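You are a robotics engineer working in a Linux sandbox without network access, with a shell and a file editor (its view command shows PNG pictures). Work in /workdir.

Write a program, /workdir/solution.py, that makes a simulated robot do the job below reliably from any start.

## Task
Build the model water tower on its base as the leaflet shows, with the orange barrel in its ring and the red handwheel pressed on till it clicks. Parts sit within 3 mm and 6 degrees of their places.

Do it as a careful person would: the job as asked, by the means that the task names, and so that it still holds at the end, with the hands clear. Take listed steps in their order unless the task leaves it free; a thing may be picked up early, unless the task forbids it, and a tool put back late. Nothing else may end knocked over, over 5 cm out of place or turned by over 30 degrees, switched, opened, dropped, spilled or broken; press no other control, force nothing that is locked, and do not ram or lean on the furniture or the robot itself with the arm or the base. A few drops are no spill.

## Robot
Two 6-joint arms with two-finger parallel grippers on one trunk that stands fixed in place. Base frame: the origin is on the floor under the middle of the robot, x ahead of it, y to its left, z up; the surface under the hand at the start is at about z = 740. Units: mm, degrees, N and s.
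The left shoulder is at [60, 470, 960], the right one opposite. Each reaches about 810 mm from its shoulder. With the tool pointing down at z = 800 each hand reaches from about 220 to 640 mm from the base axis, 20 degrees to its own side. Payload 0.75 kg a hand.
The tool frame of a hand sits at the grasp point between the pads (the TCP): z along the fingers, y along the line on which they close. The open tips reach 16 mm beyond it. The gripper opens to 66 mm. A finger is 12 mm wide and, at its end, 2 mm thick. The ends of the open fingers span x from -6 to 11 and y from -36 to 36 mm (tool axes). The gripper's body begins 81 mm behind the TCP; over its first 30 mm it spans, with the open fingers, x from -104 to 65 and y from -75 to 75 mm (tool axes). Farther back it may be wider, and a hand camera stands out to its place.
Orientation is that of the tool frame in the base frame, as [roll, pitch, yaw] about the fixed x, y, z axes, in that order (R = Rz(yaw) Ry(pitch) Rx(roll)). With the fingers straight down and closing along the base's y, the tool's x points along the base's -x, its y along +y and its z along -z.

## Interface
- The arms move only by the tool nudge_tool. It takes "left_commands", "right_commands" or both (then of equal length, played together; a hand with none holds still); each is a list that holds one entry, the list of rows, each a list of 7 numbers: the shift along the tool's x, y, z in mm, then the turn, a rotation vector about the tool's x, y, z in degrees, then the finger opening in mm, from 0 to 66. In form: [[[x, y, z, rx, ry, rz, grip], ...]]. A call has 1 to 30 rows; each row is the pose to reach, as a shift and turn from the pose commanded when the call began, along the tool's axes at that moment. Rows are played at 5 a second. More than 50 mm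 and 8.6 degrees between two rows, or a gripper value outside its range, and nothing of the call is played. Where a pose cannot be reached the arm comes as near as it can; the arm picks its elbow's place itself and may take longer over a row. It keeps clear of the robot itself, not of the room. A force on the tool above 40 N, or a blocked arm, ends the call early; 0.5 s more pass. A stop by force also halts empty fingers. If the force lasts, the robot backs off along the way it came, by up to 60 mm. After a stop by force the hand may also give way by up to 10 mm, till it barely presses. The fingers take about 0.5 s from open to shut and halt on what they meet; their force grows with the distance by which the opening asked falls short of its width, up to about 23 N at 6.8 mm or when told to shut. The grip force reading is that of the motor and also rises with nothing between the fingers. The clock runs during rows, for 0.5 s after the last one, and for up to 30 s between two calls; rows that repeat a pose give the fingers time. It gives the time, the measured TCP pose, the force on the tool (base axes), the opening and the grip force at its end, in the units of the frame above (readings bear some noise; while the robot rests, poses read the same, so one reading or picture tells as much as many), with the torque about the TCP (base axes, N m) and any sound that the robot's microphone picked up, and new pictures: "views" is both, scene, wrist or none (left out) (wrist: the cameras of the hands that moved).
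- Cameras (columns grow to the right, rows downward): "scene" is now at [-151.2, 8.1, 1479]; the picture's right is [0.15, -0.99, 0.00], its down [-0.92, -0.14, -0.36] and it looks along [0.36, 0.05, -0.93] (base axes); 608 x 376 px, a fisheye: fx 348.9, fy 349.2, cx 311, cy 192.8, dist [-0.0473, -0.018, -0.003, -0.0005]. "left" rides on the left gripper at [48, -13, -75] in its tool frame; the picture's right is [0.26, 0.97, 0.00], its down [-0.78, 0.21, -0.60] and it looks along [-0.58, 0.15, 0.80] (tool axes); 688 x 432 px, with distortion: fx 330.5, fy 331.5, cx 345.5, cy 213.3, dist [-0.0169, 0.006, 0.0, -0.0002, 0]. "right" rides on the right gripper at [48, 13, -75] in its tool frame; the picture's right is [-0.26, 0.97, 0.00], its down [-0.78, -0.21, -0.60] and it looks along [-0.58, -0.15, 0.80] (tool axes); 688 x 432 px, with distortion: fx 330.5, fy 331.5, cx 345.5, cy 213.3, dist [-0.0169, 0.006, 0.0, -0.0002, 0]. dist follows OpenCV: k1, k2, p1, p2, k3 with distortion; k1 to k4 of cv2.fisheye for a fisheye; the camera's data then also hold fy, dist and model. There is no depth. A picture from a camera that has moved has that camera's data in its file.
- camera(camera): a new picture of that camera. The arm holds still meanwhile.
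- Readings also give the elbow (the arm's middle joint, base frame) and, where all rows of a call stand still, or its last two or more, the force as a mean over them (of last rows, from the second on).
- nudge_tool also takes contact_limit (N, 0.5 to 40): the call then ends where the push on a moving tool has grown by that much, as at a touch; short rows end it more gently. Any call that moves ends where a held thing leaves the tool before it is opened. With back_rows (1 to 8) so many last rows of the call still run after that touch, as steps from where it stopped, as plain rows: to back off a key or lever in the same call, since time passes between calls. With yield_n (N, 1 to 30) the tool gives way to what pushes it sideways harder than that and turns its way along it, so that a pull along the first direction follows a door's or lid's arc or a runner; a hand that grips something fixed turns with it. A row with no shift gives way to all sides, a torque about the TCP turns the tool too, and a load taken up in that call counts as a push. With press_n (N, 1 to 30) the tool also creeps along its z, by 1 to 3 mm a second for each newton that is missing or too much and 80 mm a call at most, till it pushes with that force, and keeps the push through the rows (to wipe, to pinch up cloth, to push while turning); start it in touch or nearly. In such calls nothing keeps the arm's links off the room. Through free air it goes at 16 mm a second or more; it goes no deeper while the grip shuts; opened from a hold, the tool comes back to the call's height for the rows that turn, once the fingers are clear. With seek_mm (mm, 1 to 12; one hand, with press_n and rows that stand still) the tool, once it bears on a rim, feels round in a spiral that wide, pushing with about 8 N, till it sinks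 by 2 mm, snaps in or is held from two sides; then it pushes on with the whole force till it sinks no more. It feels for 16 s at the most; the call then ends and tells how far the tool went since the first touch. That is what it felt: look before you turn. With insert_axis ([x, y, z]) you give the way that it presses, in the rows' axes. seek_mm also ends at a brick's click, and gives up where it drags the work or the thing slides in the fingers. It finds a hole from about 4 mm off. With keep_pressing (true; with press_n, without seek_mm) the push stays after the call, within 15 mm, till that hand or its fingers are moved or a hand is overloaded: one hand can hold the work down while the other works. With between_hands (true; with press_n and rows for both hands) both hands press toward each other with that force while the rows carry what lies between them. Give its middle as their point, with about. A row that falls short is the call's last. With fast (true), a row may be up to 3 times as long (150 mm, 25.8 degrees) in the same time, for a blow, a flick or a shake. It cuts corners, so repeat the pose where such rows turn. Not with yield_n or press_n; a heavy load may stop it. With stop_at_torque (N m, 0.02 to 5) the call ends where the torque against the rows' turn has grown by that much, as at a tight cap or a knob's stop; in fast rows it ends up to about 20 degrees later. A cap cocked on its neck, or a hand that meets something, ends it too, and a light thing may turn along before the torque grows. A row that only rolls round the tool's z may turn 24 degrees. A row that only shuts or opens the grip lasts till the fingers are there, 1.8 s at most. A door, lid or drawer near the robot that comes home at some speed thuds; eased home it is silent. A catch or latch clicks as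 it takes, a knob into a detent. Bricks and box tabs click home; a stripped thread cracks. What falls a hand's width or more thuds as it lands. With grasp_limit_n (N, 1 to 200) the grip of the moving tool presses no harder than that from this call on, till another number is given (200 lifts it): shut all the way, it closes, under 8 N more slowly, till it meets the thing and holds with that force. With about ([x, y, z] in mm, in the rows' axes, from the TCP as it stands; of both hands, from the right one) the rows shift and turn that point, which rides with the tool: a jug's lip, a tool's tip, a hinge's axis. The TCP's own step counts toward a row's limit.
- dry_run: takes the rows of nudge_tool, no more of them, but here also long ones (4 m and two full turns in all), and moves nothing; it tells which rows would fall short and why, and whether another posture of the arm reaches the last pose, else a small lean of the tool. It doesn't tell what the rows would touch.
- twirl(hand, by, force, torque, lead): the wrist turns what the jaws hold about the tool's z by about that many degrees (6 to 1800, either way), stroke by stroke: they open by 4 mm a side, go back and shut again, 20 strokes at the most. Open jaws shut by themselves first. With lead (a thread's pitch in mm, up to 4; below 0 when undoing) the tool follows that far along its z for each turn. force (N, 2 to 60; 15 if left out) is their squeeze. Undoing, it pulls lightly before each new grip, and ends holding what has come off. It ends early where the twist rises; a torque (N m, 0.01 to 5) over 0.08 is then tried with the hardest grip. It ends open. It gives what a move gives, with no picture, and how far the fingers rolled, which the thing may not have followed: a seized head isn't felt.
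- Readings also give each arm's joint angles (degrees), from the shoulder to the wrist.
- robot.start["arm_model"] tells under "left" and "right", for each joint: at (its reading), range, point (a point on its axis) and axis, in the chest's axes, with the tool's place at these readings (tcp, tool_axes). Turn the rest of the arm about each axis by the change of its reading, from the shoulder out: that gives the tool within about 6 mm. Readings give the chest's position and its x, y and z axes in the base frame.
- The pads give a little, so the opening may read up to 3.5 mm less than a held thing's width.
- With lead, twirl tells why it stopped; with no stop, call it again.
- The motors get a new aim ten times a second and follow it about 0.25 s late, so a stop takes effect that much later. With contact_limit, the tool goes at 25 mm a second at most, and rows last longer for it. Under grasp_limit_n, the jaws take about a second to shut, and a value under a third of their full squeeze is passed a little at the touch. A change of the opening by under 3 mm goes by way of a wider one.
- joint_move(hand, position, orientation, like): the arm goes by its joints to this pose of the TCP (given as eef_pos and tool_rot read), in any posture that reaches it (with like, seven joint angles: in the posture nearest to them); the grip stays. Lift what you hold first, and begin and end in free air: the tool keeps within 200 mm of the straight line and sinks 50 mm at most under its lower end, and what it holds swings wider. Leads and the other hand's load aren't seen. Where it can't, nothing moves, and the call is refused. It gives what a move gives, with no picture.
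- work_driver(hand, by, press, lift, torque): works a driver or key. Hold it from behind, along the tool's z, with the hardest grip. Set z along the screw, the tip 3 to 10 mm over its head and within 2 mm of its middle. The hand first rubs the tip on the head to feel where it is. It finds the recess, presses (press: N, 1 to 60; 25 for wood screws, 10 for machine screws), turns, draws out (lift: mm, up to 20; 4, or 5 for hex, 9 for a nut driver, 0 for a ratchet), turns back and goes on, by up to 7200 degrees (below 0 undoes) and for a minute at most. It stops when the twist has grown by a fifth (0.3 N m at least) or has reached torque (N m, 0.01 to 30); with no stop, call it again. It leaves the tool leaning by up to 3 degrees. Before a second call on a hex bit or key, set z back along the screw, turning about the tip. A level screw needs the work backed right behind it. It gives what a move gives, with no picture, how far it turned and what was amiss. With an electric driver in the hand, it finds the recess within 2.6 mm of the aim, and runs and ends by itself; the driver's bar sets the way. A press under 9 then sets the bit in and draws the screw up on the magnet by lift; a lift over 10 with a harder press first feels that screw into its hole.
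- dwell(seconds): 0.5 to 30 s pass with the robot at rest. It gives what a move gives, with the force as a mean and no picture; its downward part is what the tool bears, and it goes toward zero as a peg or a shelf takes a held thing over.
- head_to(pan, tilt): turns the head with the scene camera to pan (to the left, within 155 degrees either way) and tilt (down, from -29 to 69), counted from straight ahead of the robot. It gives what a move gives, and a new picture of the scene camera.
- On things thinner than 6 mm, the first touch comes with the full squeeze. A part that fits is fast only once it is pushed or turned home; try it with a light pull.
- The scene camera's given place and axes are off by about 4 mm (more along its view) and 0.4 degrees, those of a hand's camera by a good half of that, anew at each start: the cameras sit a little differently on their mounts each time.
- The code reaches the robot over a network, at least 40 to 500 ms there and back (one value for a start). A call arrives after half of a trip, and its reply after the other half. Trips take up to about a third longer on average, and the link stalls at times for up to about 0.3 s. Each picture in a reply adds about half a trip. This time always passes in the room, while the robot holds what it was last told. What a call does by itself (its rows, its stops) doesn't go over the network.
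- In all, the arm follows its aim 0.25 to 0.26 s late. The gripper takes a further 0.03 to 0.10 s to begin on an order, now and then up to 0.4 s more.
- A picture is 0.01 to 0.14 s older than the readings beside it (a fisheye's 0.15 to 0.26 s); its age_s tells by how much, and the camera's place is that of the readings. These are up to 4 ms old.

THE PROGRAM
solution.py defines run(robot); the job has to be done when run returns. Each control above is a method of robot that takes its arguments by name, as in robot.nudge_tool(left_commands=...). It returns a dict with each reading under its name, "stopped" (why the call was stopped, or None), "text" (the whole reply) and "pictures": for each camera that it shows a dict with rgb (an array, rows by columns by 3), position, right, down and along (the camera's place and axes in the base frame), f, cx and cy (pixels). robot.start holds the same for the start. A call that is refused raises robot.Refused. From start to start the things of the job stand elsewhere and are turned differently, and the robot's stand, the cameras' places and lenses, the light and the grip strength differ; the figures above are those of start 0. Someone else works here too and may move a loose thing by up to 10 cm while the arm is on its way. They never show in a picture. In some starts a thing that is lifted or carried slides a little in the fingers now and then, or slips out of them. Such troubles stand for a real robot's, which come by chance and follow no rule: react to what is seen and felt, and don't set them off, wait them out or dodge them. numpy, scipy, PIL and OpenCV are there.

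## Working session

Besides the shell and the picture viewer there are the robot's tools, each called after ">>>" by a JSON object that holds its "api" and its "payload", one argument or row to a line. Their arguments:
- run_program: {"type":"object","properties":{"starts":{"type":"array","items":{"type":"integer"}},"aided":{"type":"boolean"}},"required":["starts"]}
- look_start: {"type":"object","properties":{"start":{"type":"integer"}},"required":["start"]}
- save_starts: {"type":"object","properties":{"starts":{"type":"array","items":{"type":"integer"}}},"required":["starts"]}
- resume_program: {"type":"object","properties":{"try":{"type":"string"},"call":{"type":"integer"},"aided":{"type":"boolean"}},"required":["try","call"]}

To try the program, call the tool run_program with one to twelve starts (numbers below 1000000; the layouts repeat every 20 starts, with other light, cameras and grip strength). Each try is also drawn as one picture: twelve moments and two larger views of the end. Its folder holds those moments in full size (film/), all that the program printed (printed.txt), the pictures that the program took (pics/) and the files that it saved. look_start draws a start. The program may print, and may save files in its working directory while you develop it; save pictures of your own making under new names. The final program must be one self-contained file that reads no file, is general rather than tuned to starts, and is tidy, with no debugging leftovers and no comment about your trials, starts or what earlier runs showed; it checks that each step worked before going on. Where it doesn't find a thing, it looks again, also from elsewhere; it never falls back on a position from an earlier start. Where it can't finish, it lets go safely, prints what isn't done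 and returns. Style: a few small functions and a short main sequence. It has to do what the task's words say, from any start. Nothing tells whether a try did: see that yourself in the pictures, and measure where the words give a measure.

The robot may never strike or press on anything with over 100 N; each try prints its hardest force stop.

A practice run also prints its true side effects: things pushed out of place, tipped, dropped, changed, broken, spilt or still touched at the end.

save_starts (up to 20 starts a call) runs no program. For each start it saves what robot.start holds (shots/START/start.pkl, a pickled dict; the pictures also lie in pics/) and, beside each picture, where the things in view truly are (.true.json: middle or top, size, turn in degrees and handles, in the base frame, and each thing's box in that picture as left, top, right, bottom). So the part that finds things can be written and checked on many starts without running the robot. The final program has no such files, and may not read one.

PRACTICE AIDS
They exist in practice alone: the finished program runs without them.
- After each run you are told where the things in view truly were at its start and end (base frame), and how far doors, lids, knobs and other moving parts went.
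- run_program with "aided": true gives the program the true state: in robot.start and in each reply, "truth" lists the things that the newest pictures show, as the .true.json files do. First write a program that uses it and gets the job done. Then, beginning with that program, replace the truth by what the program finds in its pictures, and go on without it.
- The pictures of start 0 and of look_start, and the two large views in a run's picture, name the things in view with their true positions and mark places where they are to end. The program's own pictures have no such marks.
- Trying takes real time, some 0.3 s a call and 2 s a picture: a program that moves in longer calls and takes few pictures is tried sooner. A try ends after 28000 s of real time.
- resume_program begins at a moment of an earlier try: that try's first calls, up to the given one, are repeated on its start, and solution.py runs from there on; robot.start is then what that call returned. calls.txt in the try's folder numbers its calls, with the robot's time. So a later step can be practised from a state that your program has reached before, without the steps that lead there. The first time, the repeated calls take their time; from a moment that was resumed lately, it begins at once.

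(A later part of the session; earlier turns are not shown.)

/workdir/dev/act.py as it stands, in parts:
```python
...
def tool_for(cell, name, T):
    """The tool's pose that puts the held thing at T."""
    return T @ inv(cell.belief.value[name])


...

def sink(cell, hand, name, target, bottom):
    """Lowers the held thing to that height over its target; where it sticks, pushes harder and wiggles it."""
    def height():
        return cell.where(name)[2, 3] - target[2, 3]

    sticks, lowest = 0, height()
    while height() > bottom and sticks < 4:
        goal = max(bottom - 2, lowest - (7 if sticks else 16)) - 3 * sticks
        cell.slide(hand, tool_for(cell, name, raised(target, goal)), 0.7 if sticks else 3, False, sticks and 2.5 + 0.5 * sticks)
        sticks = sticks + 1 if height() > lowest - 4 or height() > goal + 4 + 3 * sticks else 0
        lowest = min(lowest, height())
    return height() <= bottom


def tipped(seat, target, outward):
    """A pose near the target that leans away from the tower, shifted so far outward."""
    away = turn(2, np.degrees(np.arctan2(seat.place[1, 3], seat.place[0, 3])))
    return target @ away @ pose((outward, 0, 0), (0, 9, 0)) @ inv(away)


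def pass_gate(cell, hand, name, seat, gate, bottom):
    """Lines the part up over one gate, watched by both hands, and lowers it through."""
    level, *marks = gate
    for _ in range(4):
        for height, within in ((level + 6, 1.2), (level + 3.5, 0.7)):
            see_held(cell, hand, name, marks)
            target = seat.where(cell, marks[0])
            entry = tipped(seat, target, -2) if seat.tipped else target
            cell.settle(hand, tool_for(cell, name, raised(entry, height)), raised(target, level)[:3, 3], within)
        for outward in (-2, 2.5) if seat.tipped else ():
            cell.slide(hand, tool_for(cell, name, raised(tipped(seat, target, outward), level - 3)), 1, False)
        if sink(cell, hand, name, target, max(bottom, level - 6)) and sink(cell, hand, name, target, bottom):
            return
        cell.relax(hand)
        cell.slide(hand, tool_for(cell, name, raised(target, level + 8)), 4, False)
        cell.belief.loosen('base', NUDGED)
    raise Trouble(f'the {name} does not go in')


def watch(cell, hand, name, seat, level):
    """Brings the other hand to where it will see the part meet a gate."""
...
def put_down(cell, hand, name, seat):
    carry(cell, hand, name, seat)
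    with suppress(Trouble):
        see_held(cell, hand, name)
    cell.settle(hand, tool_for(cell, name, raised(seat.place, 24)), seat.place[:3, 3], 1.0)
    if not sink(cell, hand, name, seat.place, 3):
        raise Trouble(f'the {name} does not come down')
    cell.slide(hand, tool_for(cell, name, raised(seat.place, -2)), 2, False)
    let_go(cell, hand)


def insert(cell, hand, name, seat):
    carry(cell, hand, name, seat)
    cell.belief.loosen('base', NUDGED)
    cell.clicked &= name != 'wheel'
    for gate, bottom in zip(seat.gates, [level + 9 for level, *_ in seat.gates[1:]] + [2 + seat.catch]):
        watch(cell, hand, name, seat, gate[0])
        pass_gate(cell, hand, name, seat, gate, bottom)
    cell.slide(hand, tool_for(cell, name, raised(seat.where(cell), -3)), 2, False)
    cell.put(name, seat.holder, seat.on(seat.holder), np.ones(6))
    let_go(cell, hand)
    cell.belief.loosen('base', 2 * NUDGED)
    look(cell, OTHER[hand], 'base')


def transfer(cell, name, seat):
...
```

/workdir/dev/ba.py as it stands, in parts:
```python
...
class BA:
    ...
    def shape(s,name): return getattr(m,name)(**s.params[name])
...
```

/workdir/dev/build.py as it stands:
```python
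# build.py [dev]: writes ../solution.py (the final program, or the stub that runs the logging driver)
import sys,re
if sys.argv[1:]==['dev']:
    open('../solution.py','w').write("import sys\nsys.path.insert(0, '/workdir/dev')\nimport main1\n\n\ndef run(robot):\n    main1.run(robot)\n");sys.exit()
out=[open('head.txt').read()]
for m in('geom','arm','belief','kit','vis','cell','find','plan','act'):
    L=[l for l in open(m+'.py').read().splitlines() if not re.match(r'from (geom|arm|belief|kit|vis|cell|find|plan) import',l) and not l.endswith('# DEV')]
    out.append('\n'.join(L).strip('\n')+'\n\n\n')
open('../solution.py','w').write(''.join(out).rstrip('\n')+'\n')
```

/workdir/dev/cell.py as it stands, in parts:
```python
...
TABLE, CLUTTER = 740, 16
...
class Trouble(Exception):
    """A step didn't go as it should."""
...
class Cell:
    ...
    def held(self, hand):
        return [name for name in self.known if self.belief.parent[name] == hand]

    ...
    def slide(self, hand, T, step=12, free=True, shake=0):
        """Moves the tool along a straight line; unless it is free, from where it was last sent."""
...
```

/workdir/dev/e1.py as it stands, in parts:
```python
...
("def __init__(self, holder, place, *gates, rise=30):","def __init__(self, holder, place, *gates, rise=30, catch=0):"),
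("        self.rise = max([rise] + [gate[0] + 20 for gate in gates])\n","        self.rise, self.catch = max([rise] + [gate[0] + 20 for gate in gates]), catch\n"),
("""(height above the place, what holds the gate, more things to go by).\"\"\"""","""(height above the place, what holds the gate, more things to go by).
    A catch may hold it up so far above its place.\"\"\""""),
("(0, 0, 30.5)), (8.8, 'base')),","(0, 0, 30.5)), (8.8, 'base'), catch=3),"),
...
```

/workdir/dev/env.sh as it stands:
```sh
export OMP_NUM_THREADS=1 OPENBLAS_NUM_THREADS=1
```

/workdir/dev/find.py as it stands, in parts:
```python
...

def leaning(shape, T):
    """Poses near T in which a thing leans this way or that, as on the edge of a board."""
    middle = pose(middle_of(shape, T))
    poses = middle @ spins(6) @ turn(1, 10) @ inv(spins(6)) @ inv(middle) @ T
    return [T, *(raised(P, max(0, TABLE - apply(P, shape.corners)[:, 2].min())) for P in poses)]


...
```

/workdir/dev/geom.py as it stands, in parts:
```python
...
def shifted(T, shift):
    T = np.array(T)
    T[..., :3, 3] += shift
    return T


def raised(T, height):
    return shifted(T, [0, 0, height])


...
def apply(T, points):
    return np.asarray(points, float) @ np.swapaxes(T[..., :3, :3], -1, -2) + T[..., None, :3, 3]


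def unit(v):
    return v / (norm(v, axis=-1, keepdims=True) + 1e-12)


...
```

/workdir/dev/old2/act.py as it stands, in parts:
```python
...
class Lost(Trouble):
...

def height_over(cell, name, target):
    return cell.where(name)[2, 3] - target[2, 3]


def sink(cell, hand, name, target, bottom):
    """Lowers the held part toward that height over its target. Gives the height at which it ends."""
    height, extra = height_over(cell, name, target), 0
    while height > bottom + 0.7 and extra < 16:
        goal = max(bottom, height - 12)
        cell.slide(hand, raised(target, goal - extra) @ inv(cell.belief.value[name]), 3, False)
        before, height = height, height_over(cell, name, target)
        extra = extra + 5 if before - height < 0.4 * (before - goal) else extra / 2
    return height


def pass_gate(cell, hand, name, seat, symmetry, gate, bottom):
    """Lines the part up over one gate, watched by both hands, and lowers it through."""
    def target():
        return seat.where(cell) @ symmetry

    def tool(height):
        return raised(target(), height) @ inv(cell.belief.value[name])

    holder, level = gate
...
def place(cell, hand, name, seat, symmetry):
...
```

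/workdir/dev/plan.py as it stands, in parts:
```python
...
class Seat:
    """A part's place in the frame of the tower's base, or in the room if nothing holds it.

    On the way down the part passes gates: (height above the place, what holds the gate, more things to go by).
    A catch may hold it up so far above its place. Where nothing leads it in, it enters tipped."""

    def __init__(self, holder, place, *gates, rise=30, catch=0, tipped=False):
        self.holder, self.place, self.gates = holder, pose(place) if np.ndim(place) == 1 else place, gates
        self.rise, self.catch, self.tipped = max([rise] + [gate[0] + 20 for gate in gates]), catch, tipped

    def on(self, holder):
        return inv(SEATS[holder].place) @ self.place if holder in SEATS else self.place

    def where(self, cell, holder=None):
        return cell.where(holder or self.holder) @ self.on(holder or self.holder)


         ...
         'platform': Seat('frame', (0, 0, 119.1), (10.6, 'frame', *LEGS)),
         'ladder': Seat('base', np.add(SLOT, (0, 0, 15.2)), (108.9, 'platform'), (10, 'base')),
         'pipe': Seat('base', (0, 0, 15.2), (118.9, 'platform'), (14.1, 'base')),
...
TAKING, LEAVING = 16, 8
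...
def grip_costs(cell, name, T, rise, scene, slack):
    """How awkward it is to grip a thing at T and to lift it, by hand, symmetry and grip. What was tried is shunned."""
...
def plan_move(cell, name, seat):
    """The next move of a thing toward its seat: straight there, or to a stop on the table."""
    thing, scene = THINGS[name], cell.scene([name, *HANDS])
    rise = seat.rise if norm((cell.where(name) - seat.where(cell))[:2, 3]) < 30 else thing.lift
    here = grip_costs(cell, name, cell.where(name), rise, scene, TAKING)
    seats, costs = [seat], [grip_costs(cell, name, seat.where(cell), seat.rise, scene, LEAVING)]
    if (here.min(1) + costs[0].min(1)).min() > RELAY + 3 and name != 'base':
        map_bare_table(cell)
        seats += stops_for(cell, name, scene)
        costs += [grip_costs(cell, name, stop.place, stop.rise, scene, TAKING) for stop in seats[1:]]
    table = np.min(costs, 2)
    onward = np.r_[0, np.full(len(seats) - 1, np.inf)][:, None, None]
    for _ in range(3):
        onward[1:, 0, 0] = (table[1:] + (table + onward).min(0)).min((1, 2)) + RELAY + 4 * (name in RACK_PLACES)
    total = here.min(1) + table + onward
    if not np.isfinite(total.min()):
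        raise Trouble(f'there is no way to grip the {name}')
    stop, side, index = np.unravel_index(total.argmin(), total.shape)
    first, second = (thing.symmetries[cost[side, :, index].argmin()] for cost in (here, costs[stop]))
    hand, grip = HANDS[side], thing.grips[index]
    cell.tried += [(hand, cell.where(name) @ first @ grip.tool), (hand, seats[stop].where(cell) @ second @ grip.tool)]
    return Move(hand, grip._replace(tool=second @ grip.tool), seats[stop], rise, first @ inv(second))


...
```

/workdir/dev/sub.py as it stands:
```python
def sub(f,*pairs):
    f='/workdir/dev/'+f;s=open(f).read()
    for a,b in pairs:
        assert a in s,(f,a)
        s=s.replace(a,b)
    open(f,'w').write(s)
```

```bash
cd /workdir/runs; for r in 024_start6[0-6] 024_start7[2-9] 023_start4[5789] 023_start53; do echo -n "$r: "; awk '/install ladder/{f=1} /install pipe/{f=0} f' $r/log.txt | awk '/pass_gate.*base/{g=1} /let_go/{g=0} g' | awk '/sink/{s=1} s' | grep "slide" | head -6 | sed -E 's/.*by \[ *[-0-9.]+ +[-0-9.]+ +([-0-9.]+) *\] miss \[ *[-0-9.]+ +[-0-9.]+ +([-0-9.]+) *\].*/\1,\2/' | tr '\n' ' '; echo; done
```

```text
024_start60: -12.7,2. -2.,1.5 -3.5,2.1 -5.1,2.3 -2.3,2.3 
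024_start61: -12.5,1.9 -3.9,1.3 -4.3,2.7 
024_start62: -11.8,3. -3.,2.7 -5.7,0.2 -2.2,2.3 
024_start63: -10.5,1.9 -3.9,1.9 -4.9,3. 
024_start66: -11.4,1.7 -3.7,2.5 -5.5,3.3 -3.3,3.3 
024_start72: -13.1,7. -9.9,9. -12.,3.7 -2.7,2.7 
024_start74: -10.4,2.4 -2.4,1.9 -3.9,1.7 -4.7,3.4 
024_start75: -10.6,7.2 -9.9,9.4 -12.7,12.6 -15.6,15. 9.7,-1.4 -1.3,-1.2 
024_start76: -10.6,0.9 -2.9,1.5 -4.5,2.3 
024_start77: -10.9,2.8 -2.8,2.8 -5.8,5.8 -8.8,8.8 -11.8,11.8 13.3,0.4 
024_start78: -10.7,4.7 -7.7,0.4 -2.4,2.4 
024_start79: -11.9,4.8 -7.8,0.3 -2.3,2.3 
023_start45: -11.8,2. -2.,1.5 -3.5,2.7 -5.7,-3. 3.,-3. 
023_start47: -12.1,2.9 -2.9,1.7 -3.7,1. -4.,3.2 
023_start48: -11.8,2.3 -2.3,1.9 -3.9,0.3 -3.3,2.4 
023_start49: -10.2,4.6 -7.6,1.4 -3.4,3.3 
023_start53: -11.8,2.2 -2.2,1.8 -3.8,2.5 -5.5,2.8 -2.8,2.8 
```

```bash
cd /workdir/runs; for r in 024_start6[0-6] 024_start7[2-9]; do echo -n "${r:9}: "; grep "TRUTH" $r/log.txt | grep -v "leg\|wheel\|barrel" | sed -E 's/.*TRUTH ([a-z]{2})[a-z]* \[ *([-0-9.]+) +([-0-9.]+) +([-0-9.]+) *\].*/\1 \2,\3/' | tr '\n' '|'; grep "plan \(platform\|green\|cream\|roof\).*to seat" $r/log.txt | awk '{printf " %s%s", substr($5,1,1), $7}'; echo; done; awk '/install green/{f=1} /install wheel/{f=0} f' 024_start61/log.txt | awk '/sink/{s=1} /install/{s=0} s' | grep "slide\|seated\|let_go" | cut -c1-140
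```

```text
60: fr 0.79,0.69|pl 0.59,0.44|la 0.92,0.46|pi 0.79,0.69|gr 1.79,0.69|cr 0.79,0.69|ro 0.79,0.69| r10 r10 r10 r20
61: fr 0.06,1.03|pl 0.51,1.82|la 0.12,1.15|gr 1.06,2.03|cr 1.06,2.03|ro 1.06,3.03| r20 r20 r20 r20
62: fr 0.49,1.19|pl 0.34,1.35|la 1.14,0.61|pi 0.49,1.19|gr 0.49,0.19|cr 0.49,0.19|ro -0.51,0.19| r10 r10 r30 r20
63: fr 0.27,1.07|pl 0.55,0.39|la 0.78,0.93|pi 0.27,1.07|gr 0.27,1.07|cr 1.27,1.07|ro 0.27,1.07| r0 r0 r10 r10
66: fr 0.,1.28|pl 0.5,0.05|la 0.47,1.24|pi 0.,1.28|gr 1.,0.28|cr 1.,0.28|ro 1.,1.28| r20 l20 r20 r30
72: fr -0.34,-0.66|pl -0.94,-0.06|la -0.71,-1.29|pi -0.34,-0.66|gr -1.34,0.34|cr -1.34,-0.66|ro -1.34,-0.66| r20 r20 r20 r30
74: fr 0.31,1.21|pl 1.56,1.41|la 0.54,1.08|pi 0.31,0.21|gr 1.31,0.21|cr 1.31,1.21|ro 1.31,1.21| r30 r30 r30 r40
75: fr 0.06,0.97|pl 0.51,0.18|la 0.12,0.85|pi 0.06,0.97|gr 1.06,-0.03|cr 2.06,-0.03|ro 2.06,-0.03| r20 r20 r20 r20
76: fr 0.39,1.47|pl 0.57,1.46|la 0.03,0.39|pi 0.39,1.47|gr 1.39,1.47|cr 1.39,1.47|ro 0.39,2.47| r20 r30 r30 r30
77:  r20
78: fr -0.66,1.17|pl -0.31,1.53|la -0.5,0.4|pi -0.66,0.17|gr -0.66,1.17|cr -0.66,1.17|ro -0.66,1.17| r40 r20 r20 r20
79: fr -0.25,-0.31|pl -0.61,-0.37|la -0.46,0.13|pi -1.25,-0.31|gr -0.25,-0.31|cr 0.75,-0.31|ro 0.75,-0.31| r20 r20 r20 r30
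 949.4 #506       slide right by [  0.1  -0.3 -10.2] miss [ 0.3 -0.8  1.1] [ 0.2 -0.1  0.2] F[2.  1.4 1.7] w54.7
 950.2 #507       slide right by [-0.3  0.8 -3.1] miss [ 0.4 -0.6  2.2] [ 0.3 -0.1  0.1] F[-1.4 -1.5  1.3] w54.7
 952.0 #508       slide right by [-0.4  0.6 -5.2] miss [1.5 0.6 2.8] [ 0.9 -0.1  0. ] F[2.  1.6 8.1] w54.7
 952.8 #509     slide right by [-1.5 -0.6 -2.8] miss [1.3 0.5 2.8] [ 0.8 -0.1  0. ] F[-1.5 -2.5  4.7] w54.7
 952.8 #509     let_go right
 957.1 #512      slide right by [  4.9 -19.1  45.9] miss [ 0.2 -0.5 -1.8] [-0.1  0.5  0.2] F[-0.1  0.8 -2.4] w64.6
 969.5 #519   seated green True [0.3 0.8 0.5 0.2 0.  0. ]
1002.0 #539       slide right by [ -0.2   0.1 -12. ] miss [0.  0.3 1.6] [-0.1  0.  -0.1] F[1.4 1.4 0.1] w54.6
1003.0 #540     slide right by [-0.  -0.3 -4.6] miss [-0.   0.6  2.9] [ 0.  -0.  -0.2] F[-0.3  0.3  1.9] w54.6
1003.0 #540     let_go right
1007.5 #543      slide right by [ -3.  -16.7  47. ] miss [-0.7  1.  -3.9] [-0.4  0.1 -0. ] F[-0.6  0.  -3.2] w65.4
1017.0 #550   seated cream True [-0.1  0.   0.1 -0.2  0.2  0. ]
1052.3 #574       slide right by [ 0.5  0.1 -9.9] miss [-0.2  0.4  2.9] [ 0.  -0.1  0.1] F[4.8 7.8 1.3] w12.5
1053.2 #575       slide right by [ 0.2 -0.4 -2.9] miss [-0.5  0.2  1.7] [ 0.  -0.1  0.1] F[5.  8.5 2.2] w12.5
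1054.2 #576     slide right by [ 0.5 -0.2 -4.7] miss [-0.5  0.3  3.6] [ 0.2 -0.2  0.1] F[3.5 7.2 1.7] w12.5
1054.2 #576     let_go right
1058.5 #579      slide right by [-16.   -7.2  46.8] miss [ 0.3 -0.2 -2.7] [-0.4  0.3 -0.2] F[ 1.1  0.7 -2.5] w22.6
1072.2 #586   seated roof True [-0.6  0.1  0.8  0.3  0.1 -0. ]
```

```bash
cd /workdir/dev; . ./env.sh; python - <<'E'
from sub import sub
sub('act.py',
('''def sink(cell, hand, name, target, bottom):
    """Lowers the held thing to that height over its target; where it sticks, pushes harder and wiggles it."""
    def height():
        return cell.where(name)[2, 3] - target[2, 3]

    sticks, lowest = 0, height()
    while height() > bottom and sticks < 4:
        goal = max(bottom - 2, lowest - (7 if sticks else 16)) - 3 * sticks
        cell.slide(hand, tool_for(cell, name, raised(target, goal)), 0.7 if sticks else 3, False, sticks and 2.5 + 0.5 * sticks)
        sticks = sticks + 1 if height() > lowest - 4 or height() > goal + 4 + 3 * sticks else 0
        lowest = min(lowest, height())
    return height() <= bottom
''','''def height_over(cell, name, target):
    return cell.where(name)[2, 3] - target[2, 3]


def push(cell, hand, name, T, depth, step=2, shake=0):
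    """Aims the held thing so far below T, and a little inward, as the soft arm gives way outward."""
    inward = unit((SHOULDER[hand] - T[:3, 3]) * [1, 1, 0])
    cell.slide(hand, tool_for(cell, name, shifted(T, depth * (0.35 * inward - (0, 0, 1)))), step, False, shake)


def sink(cell, hand, name, target, bottom):
    """Lowers the held thing to that height over its target; where it sticks, pushes harder and wiggles it."""
    sticks, height = 0, height_over(cell, name, target)
    while height > bottom and sticks < 4:
        goal, before = max(bottom - 2, height - (7 if sticks else 16)) - 3 * sticks, height
        if sticks:
            push(cell, hand, name, raised(target, height), height - goal, 0.7, 2.5 + 0.5 * sticks)
        else:
            push(cell, hand, name, raised(target, goal), 0, 3)
        height = min(height, height_over(cell, name, target))
        sticks = sticks + 1 if height > before - 4 or height > goal + 4 + 3 * sticks else 0
    return height <= bottom
'''),
('''        if sink(cell, hand, name, target, max(bottom, level - 6)) and sink(cell, hand, name, target, bottom):
            return
''','''        if sink(cell, hand, name, target, max(bottom, level - 6)) and sink(cell, hand, name, target, bottom) \\
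                or height_over(cell, name, target) < seat.slack:
            return
'''),
('''    if not sink(cell, hand, name, seat.place, 3):
        raise Trouble(f'the {name} does not come down')
    cell.slide(hand, tool_for(cell, name, raised(seat.place, -2)), 2, False)
''','''    if not sink(cell, hand, name, seat.place, 8):
        raise Trouble(f'the {name} does not come down')
    push(cell, hand, name, seat.place, 3)
'''),
('''    for gate, bottom in zip(seat.gates, [level + 9 for level, *_ in seat.gates[1:]] + [2 + seat.catch]):
        watch(cell, hand, name, seat, gate[0])
        pass_gate(cell, hand, name, seat, gate, bottom)
    cell.slide(hand, tool_for(cell, name, raised(seat.where(cell), -3)), 2, False)
''','''    try:
        for gate, bottom in zip(seat.gates, [level + 9 for level, *_ in seat.gates[1:]] + [2 + seat.catch]):
            watch(cell, hand, name, seat, gate[0])
            pass_gate(cell, hand, name, seat, gate, bottom)
    except Trouble:
        if cell.held(hand):
            cell.slide(hand, raised(cell.where(hand), seat.rise - height_over(cell, name, seat.where(cell))), 3, False)
        raise
    push(cell, hand, name, seat.where(cell, 'base'), 3)
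'''))
sub('plan.py',
('''    A catch may hold it up so far above its place. Where nothing leads it in, it enters tipped."""

    def __init__(self, holder, place, *gates, rise=30, catch=0, tipped=False):''',
'''    A catch may hold it up so far above its place; it may seem to stop short by the slack, having slid unseen.
    Where nothing leads it in, it enters tipped."""

    def __init__(self, holder, place, *gates, rise=30, catch=0, slack=0, tipped=False):'''),
('''        self.rise, self.catch, self.tipped = max([rise] + [gate[0] + 20 for gate in gates]), catch, tipped
''','''        self.rise = max([rise] + [gate[0] + 20 for gate in gates])
        self.catch, self.slack, self.tipped = catch, slack, tipped
'''),
('''(108.9, 'platform'), (10, 'base')),''','''(108.9, 'platform'), (10, 'base'), slack=6.2),'''))
E
cd /workdir/runs/024_start77; awk '/install ladder/{f=1} f' log.txt | awk '/pass_gate.*base/{g=1} g' | grep "slide" | head -16 | cut -c1-130
```

```text
 832.2 #401      slide left by [-1.2 -2.6 -3.1] miss [-0.5  1.1 -0.6] [ 0.   0.2 -0.2] F[-5.   4.7 -0.6] w20.7
 833.1 #402      slide left by [ 0.5 -1.1  0.6] miss [-1.  -0.1 -0. ] [ 0.3 -0.  -0.2] F[-3.6  4.4  0.1] w20.7
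 835.1 #405      slide left by [ 0.6  0.2 -2.7] miss [ 0.1 -0.5 -0.2] [-0.1 -0.2  0.1] F[ 1.1 -0.7  1.2] w20.7
 836.2 #406      slide left by [-0.1  0.5  0.2] miss [ 0.1  0.  -0.6] [-0.  -0.1  0.2] F[-2.3  1.7 -0.3] w20.7
 837.8 #407       slide left by [ -0.1  -0.  -10.9] miss [0.3 0.6 2.8] [-0.2 -0.2  0.3] F[ 0.5 -0.1  4.5] w20.7
 838.7 #408       slide left by [-0.3 -0.6 -2.8] miss [0.3 0.5 2.8] [-0.2 -0.2  0.3] F[ 0.6 -1.6  7.3] w20.7
 840.6 #409       slide left by [-0.3 -0.5 -5.8] miss [ 0.7 -0.9  5.8] [-0.6 -0.4  0.2] F[ 0.  -0.2  7.7] w20.7
 842.5 #410       slide left by [-0.7  0.9 -8.8] miss [ 1.1 -2.2  8.8] [-1.  -0.7  0.2] F[ 1.4 -0.7 11.1] w20.7
 844.4 #411       slide left by [ -1.1   2.2 -11.8] miss [ 1.9 -3.7 11.8] [-1.3 -0.8  0.1] F[ 1.7 -3.1 13.9] w20.7
 846.8 #413      slide left by [-1.9  3.8 13.3] miss [-0.5  0.2  0.4] [ 0.1  0.3 -0.2] F[-0.3 -0.2 -3.4] w20.7
 848.7 #416      slide left by [ 0.3 -0.  -3.4] miss [-0.7  0.6 -0.5] [ 0.3  0.3 -0.2] F[ 5.3 -6.3  1.2] w20.7
 849.7 #417      slide left by [ 0.7 -0.6  0.5] miss [-0.   0.4 -0.1] [-0.  -0.1  0.1] F[ 6.3 -5.3  0.1] w20.7
 851.8 #420      slide left by [-0.  -0.4 -2.3] miss [-0.4 -0.2  1.3] [-0.2 -0.2 -0.3] F[-1.4  2.3  1.1] w20.7
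 852.7 #421      slide left by [ 0.4  0.2 -1.3] miss [-0.3 -0.4  0.5] [-0.1 -0.  -0.3] F[-4.4  4.1 -0.8] w20.7
 854.2 #422       slide left by [  0.3   0.4 -12. ] miss [ 0.3 -0.9  3.3] [-0.4 -0.3  0.1] F[ 2.7 -2.   8.7] w20.7
 855.2 #423       slide left by [-0.3  0.9 -3.3] miss [ 0.5 -1.1  3.4] [-0.3 -0.3  0.1] F[-4.2  4.9  1. ] w20.7
```

```bash
cd /workdir/dev; . ./env.sh; (timeout 280 python mk.py 1 2>&1 | tail -4) & (timeout 280 python mk.py 18 2>&1 | tail -4); wait; python build.py dev
```

```text
TRUTH ['leg 1 [ 83.5 165.8  -7. ] t0', 'leg 2 [87.3 93.9 -7. ] t0', 'leg 3 [ 11.6 162.1  -7. ] t0', 'leg 4 [15.4 90.2 -7. ] t0', 'frame [  51.4 -251.   -54.6] t6', 'platform [  74.1 -409.5 -102.5] t0', 'ladder [-24.6 225.4  -7.6] t3', 'pipe [-25.6 267.   -7.5] t0', 'green [-171.6 -278.  -119.1] t10', 'cream [ -54.6 -539.  -160.1] t0', 'roof [-166.6 -419.  -189.9] t11', 'wheel [-108.9  391.1  -30. ] t0', 'barrel [-45.5 426.8 -14.6] t0']
done 14 cpu 91
1 sim 820 calls 384 pics 200 bas:l30 leg:l20 leg:l10 leg:l10 leg:l0 fra:r0 pla:r10 lad:l30 pip:l20 gre:r10 cre:r10 roo:r20 whe:l30 bar:l30
GAVE UP: the wheel could not be fitted
TRUTH ['leg 1 [156.5 251.6  -7. ] t0', 'leg 2 [157.8 179.6  -7. ] t0', 'leg 3 [ 84.5 250.4  -7. ] t0', 'leg 4 [ 85.8 178.4  -7. ] t0', 'frame [  65.1 -164.   -52.6] t9', 'platform [ 171.  -348.5 -107.5] t12', 'ladder [ 54.1 320.5  -7.6] t3', 'pipe [ 63.1 362.   -7.5] t0', 'green [ -98.9 -132.  -119.1] t11', 'cream [ -46.9 -268.  -152.1] t0', 'roof [ -59.9 -382.  -187.9] t0', 'wheel [-58.2 218.7 -25. ] t44', 'barrel [ 53.5 431.3  -6.6] t0']
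done 12 cpu 191
18 sim 1128 calls 554 pics 250 bas:r10 leg:l20 leg:l10 leg:l40 leg:l20 fra:r0 pla:r20 lad:l50 pip:l30 gre:r20 cre:r20 roo:r20 whe~:l10 whe~:r0 whe~:r0 whe~:r0 whe~:r0 whe~:r0 whe~:r0 whe~:r0 whe~:r0 whe~:r0 whe~:r0 whe~:r0
```

```bash
cd /tmp/mk18; grep "plan wheel\|!!\|plan base" log.txt | cut -c1-140 | head -12; grep "plan base\|plan wheel" /workdir/runs/024_start78/log.txt | head -3 | cut -c1-140;  grep "plan base" /workdir/runs/024_start61/log.txt | head -3 | cut -c1-140; ls
```

```text
 146.2 #77    plan base right lean 10 w21 from [466.8 -50.  739.5] 1 tilt 0 to seat [444.8 -14.  739.5] -12 0.1s
 752.0 #512    plan wheel left lean 10 w28 from [483. 140. 745.] -19 tilt 0 to STOP [283.8 -51.8 740. ] 0 10.4s
 785.4 #534    plan wheel right lean 0 w28 from [283.5 -50.8 737. ] 0 tilt 0 to STOP [ 423.8 -499.8  740. ] 0 9.7s
 818.3 #555    plan wheel right lean 0 w28 from [ 422.8 -499.8  737. ] -0 tilt 0 to STOP [ 311.8 -191.8  740. ] 0 10.3s
 846.4 #578    plan wheel right lean 0 w28 from [ 311.  -192.5  737. ] 0 tilt 0 to STOP [283.8 -51.8 740. ] 0 10.6s
 876.3 #601    plan wheel right lean 0 w28 from [283.4 -52.7 737. ] 0 tilt 0 to STOP [ 339.8 -163.8  740. ] 0 10.7s
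 908.1 #623    plan wheel right lean 0 w28 from [ 339.1 -164.5  737.1] 0 tilt 0 to STOP [ 479.8 -555.8  740. ] 0 10.3s
 949.3 #647    plan wheel right lean 0 w28 from [ 478.8 -555.6  737. ] -0 tilt 0 to STOP [ 479.8 -499.8  740. ] 0 10.5s
 976.5 #669    plan wheel right lean 0 w28 from [ 478.8 -499.6  737. ] 0 tilt 0 to STOP [ 479.8 -555.8  740. ] 0 10.5s
1003.8 #692    plan wheel right lean 0 w28 from [ 478.8 -555.5  737. ] -0 tilt 0 to STOP [ 339.8 -135.8  740. ] 0 10.3s
1037.2 #714    plan wheel right lean 0 w28 from [ 339.1 -136.5  737. ] -0 tilt 0 to STOP [ 283.8 -191.8  740. ] 0 10.0s
1066.2 #736    plan wheel right lean 0 w28 from [ 283.1 -192.5  737. ] -0 tilt 0 to STOP [ 423.8 -499.8  740. ] 0 9.9s
 369.6 #107    plan base right lean 20 w21 from [471.5 -44.1 740.1] 1 tilt 0 to seat [449.5  -8.1 740.1] -12 0.1s
1274.8 #590    plan wheel left lean 30 w28 from [487.1 150.5 748.9] -93 tilt 44 to STOP [367.8 116.2 740. ] 0 9.5s
1316.1 #610    plan wheel right lean 40 w28 from [368.2 115.1 742.5] -0 tilt 0 to seat [510.4 -57.2 772. ] -12 0.3s
 273.8 #92    plan base left lean 30 w21 from [531.9  28.8 740.2] 2 tilt 0 to seat [406.9  10.8 740.2] -83 0.1s
ck_073_survey.pkl
ck_077_survey.pkl
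ck_097_base.pkl
ck_100_base.pkl
ck_123_leg1.pkl
ck_134_leg1.pkl
ck_152_leg2.pkl
ck_171_leg2.pkl
ck_182_leg3.pkl
ck_207_leg3.pkl
ck_210_leg4.pkl
ck_241_frame.pkl
ck_244_leg4.pkl
ck_269_platform.pkl
ck_282_frame.pkl
ck_310_ladder.pkl
ck_315_platform.pkl
ck_351_pipe.pkl
ck_363_ladder.pkl
ck_378_green.pkl
ck_404_cream.pkl
ck_412_pipe.pkl
ck_431_roof.pkl
ck_445_green.pkl
ck_477_cream.pkl
ck_484_wheel.pkl
ck_510_roof.pkl
ck_512_barrel.pkl
joints.pkl
log.txt
ov
```

```bash
cd /workdir/dev; . ./env.sh; python - <<'E'
from sub import sub
sub('find.py',
('''def leaning(shape, T):''','''def above_table(shape, T):
    return raised(T, max(0, TABLE - apply(T, shape.corners)[:, 2].min()))


def leaning(shape, T):'''),
('''(raised(P, max(0, TABLE - apply(P, shape.corners)[:, 2].min())) for P in poses)''','''(above_table(shape, P) for P in poses)'''))
sub('plan.py',
('''    here = grip_costs(cell, name, cell.where(name), rise, scene, TAKING)''','''    here = grip_costs(cell, name, above_table(thing.shape, cell.where(name)), rise, scene, TAKING)'''))
E
(timeout 400 python mk.py 5 2>&1 | tail -2) & (timeout 400 python mk.py 18 2>&1 | tail -2); wait
```

```text
done 14 cpu 65
5 sim 946 calls 413 pics 206 bas:r40 leg:l20 leg:l40 leg:l30 leg:l50 fra:r20 pla:r30 lad:l30 pip:l40 gre:r30 cre:r30 roo:r40 whe~:l0 whe:r30 bar:l30
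done 14 cpu 81
18 sim 892 calls 408 pics 206 bas:r10 leg:l20 leg:l10 leg:l40 leg:l20 fra:r0 pla:r20 lad:l50 pip:l30 gre:r20 cre:r20 roo:r20 whe~:l10 whe:r40 bar:l30
```

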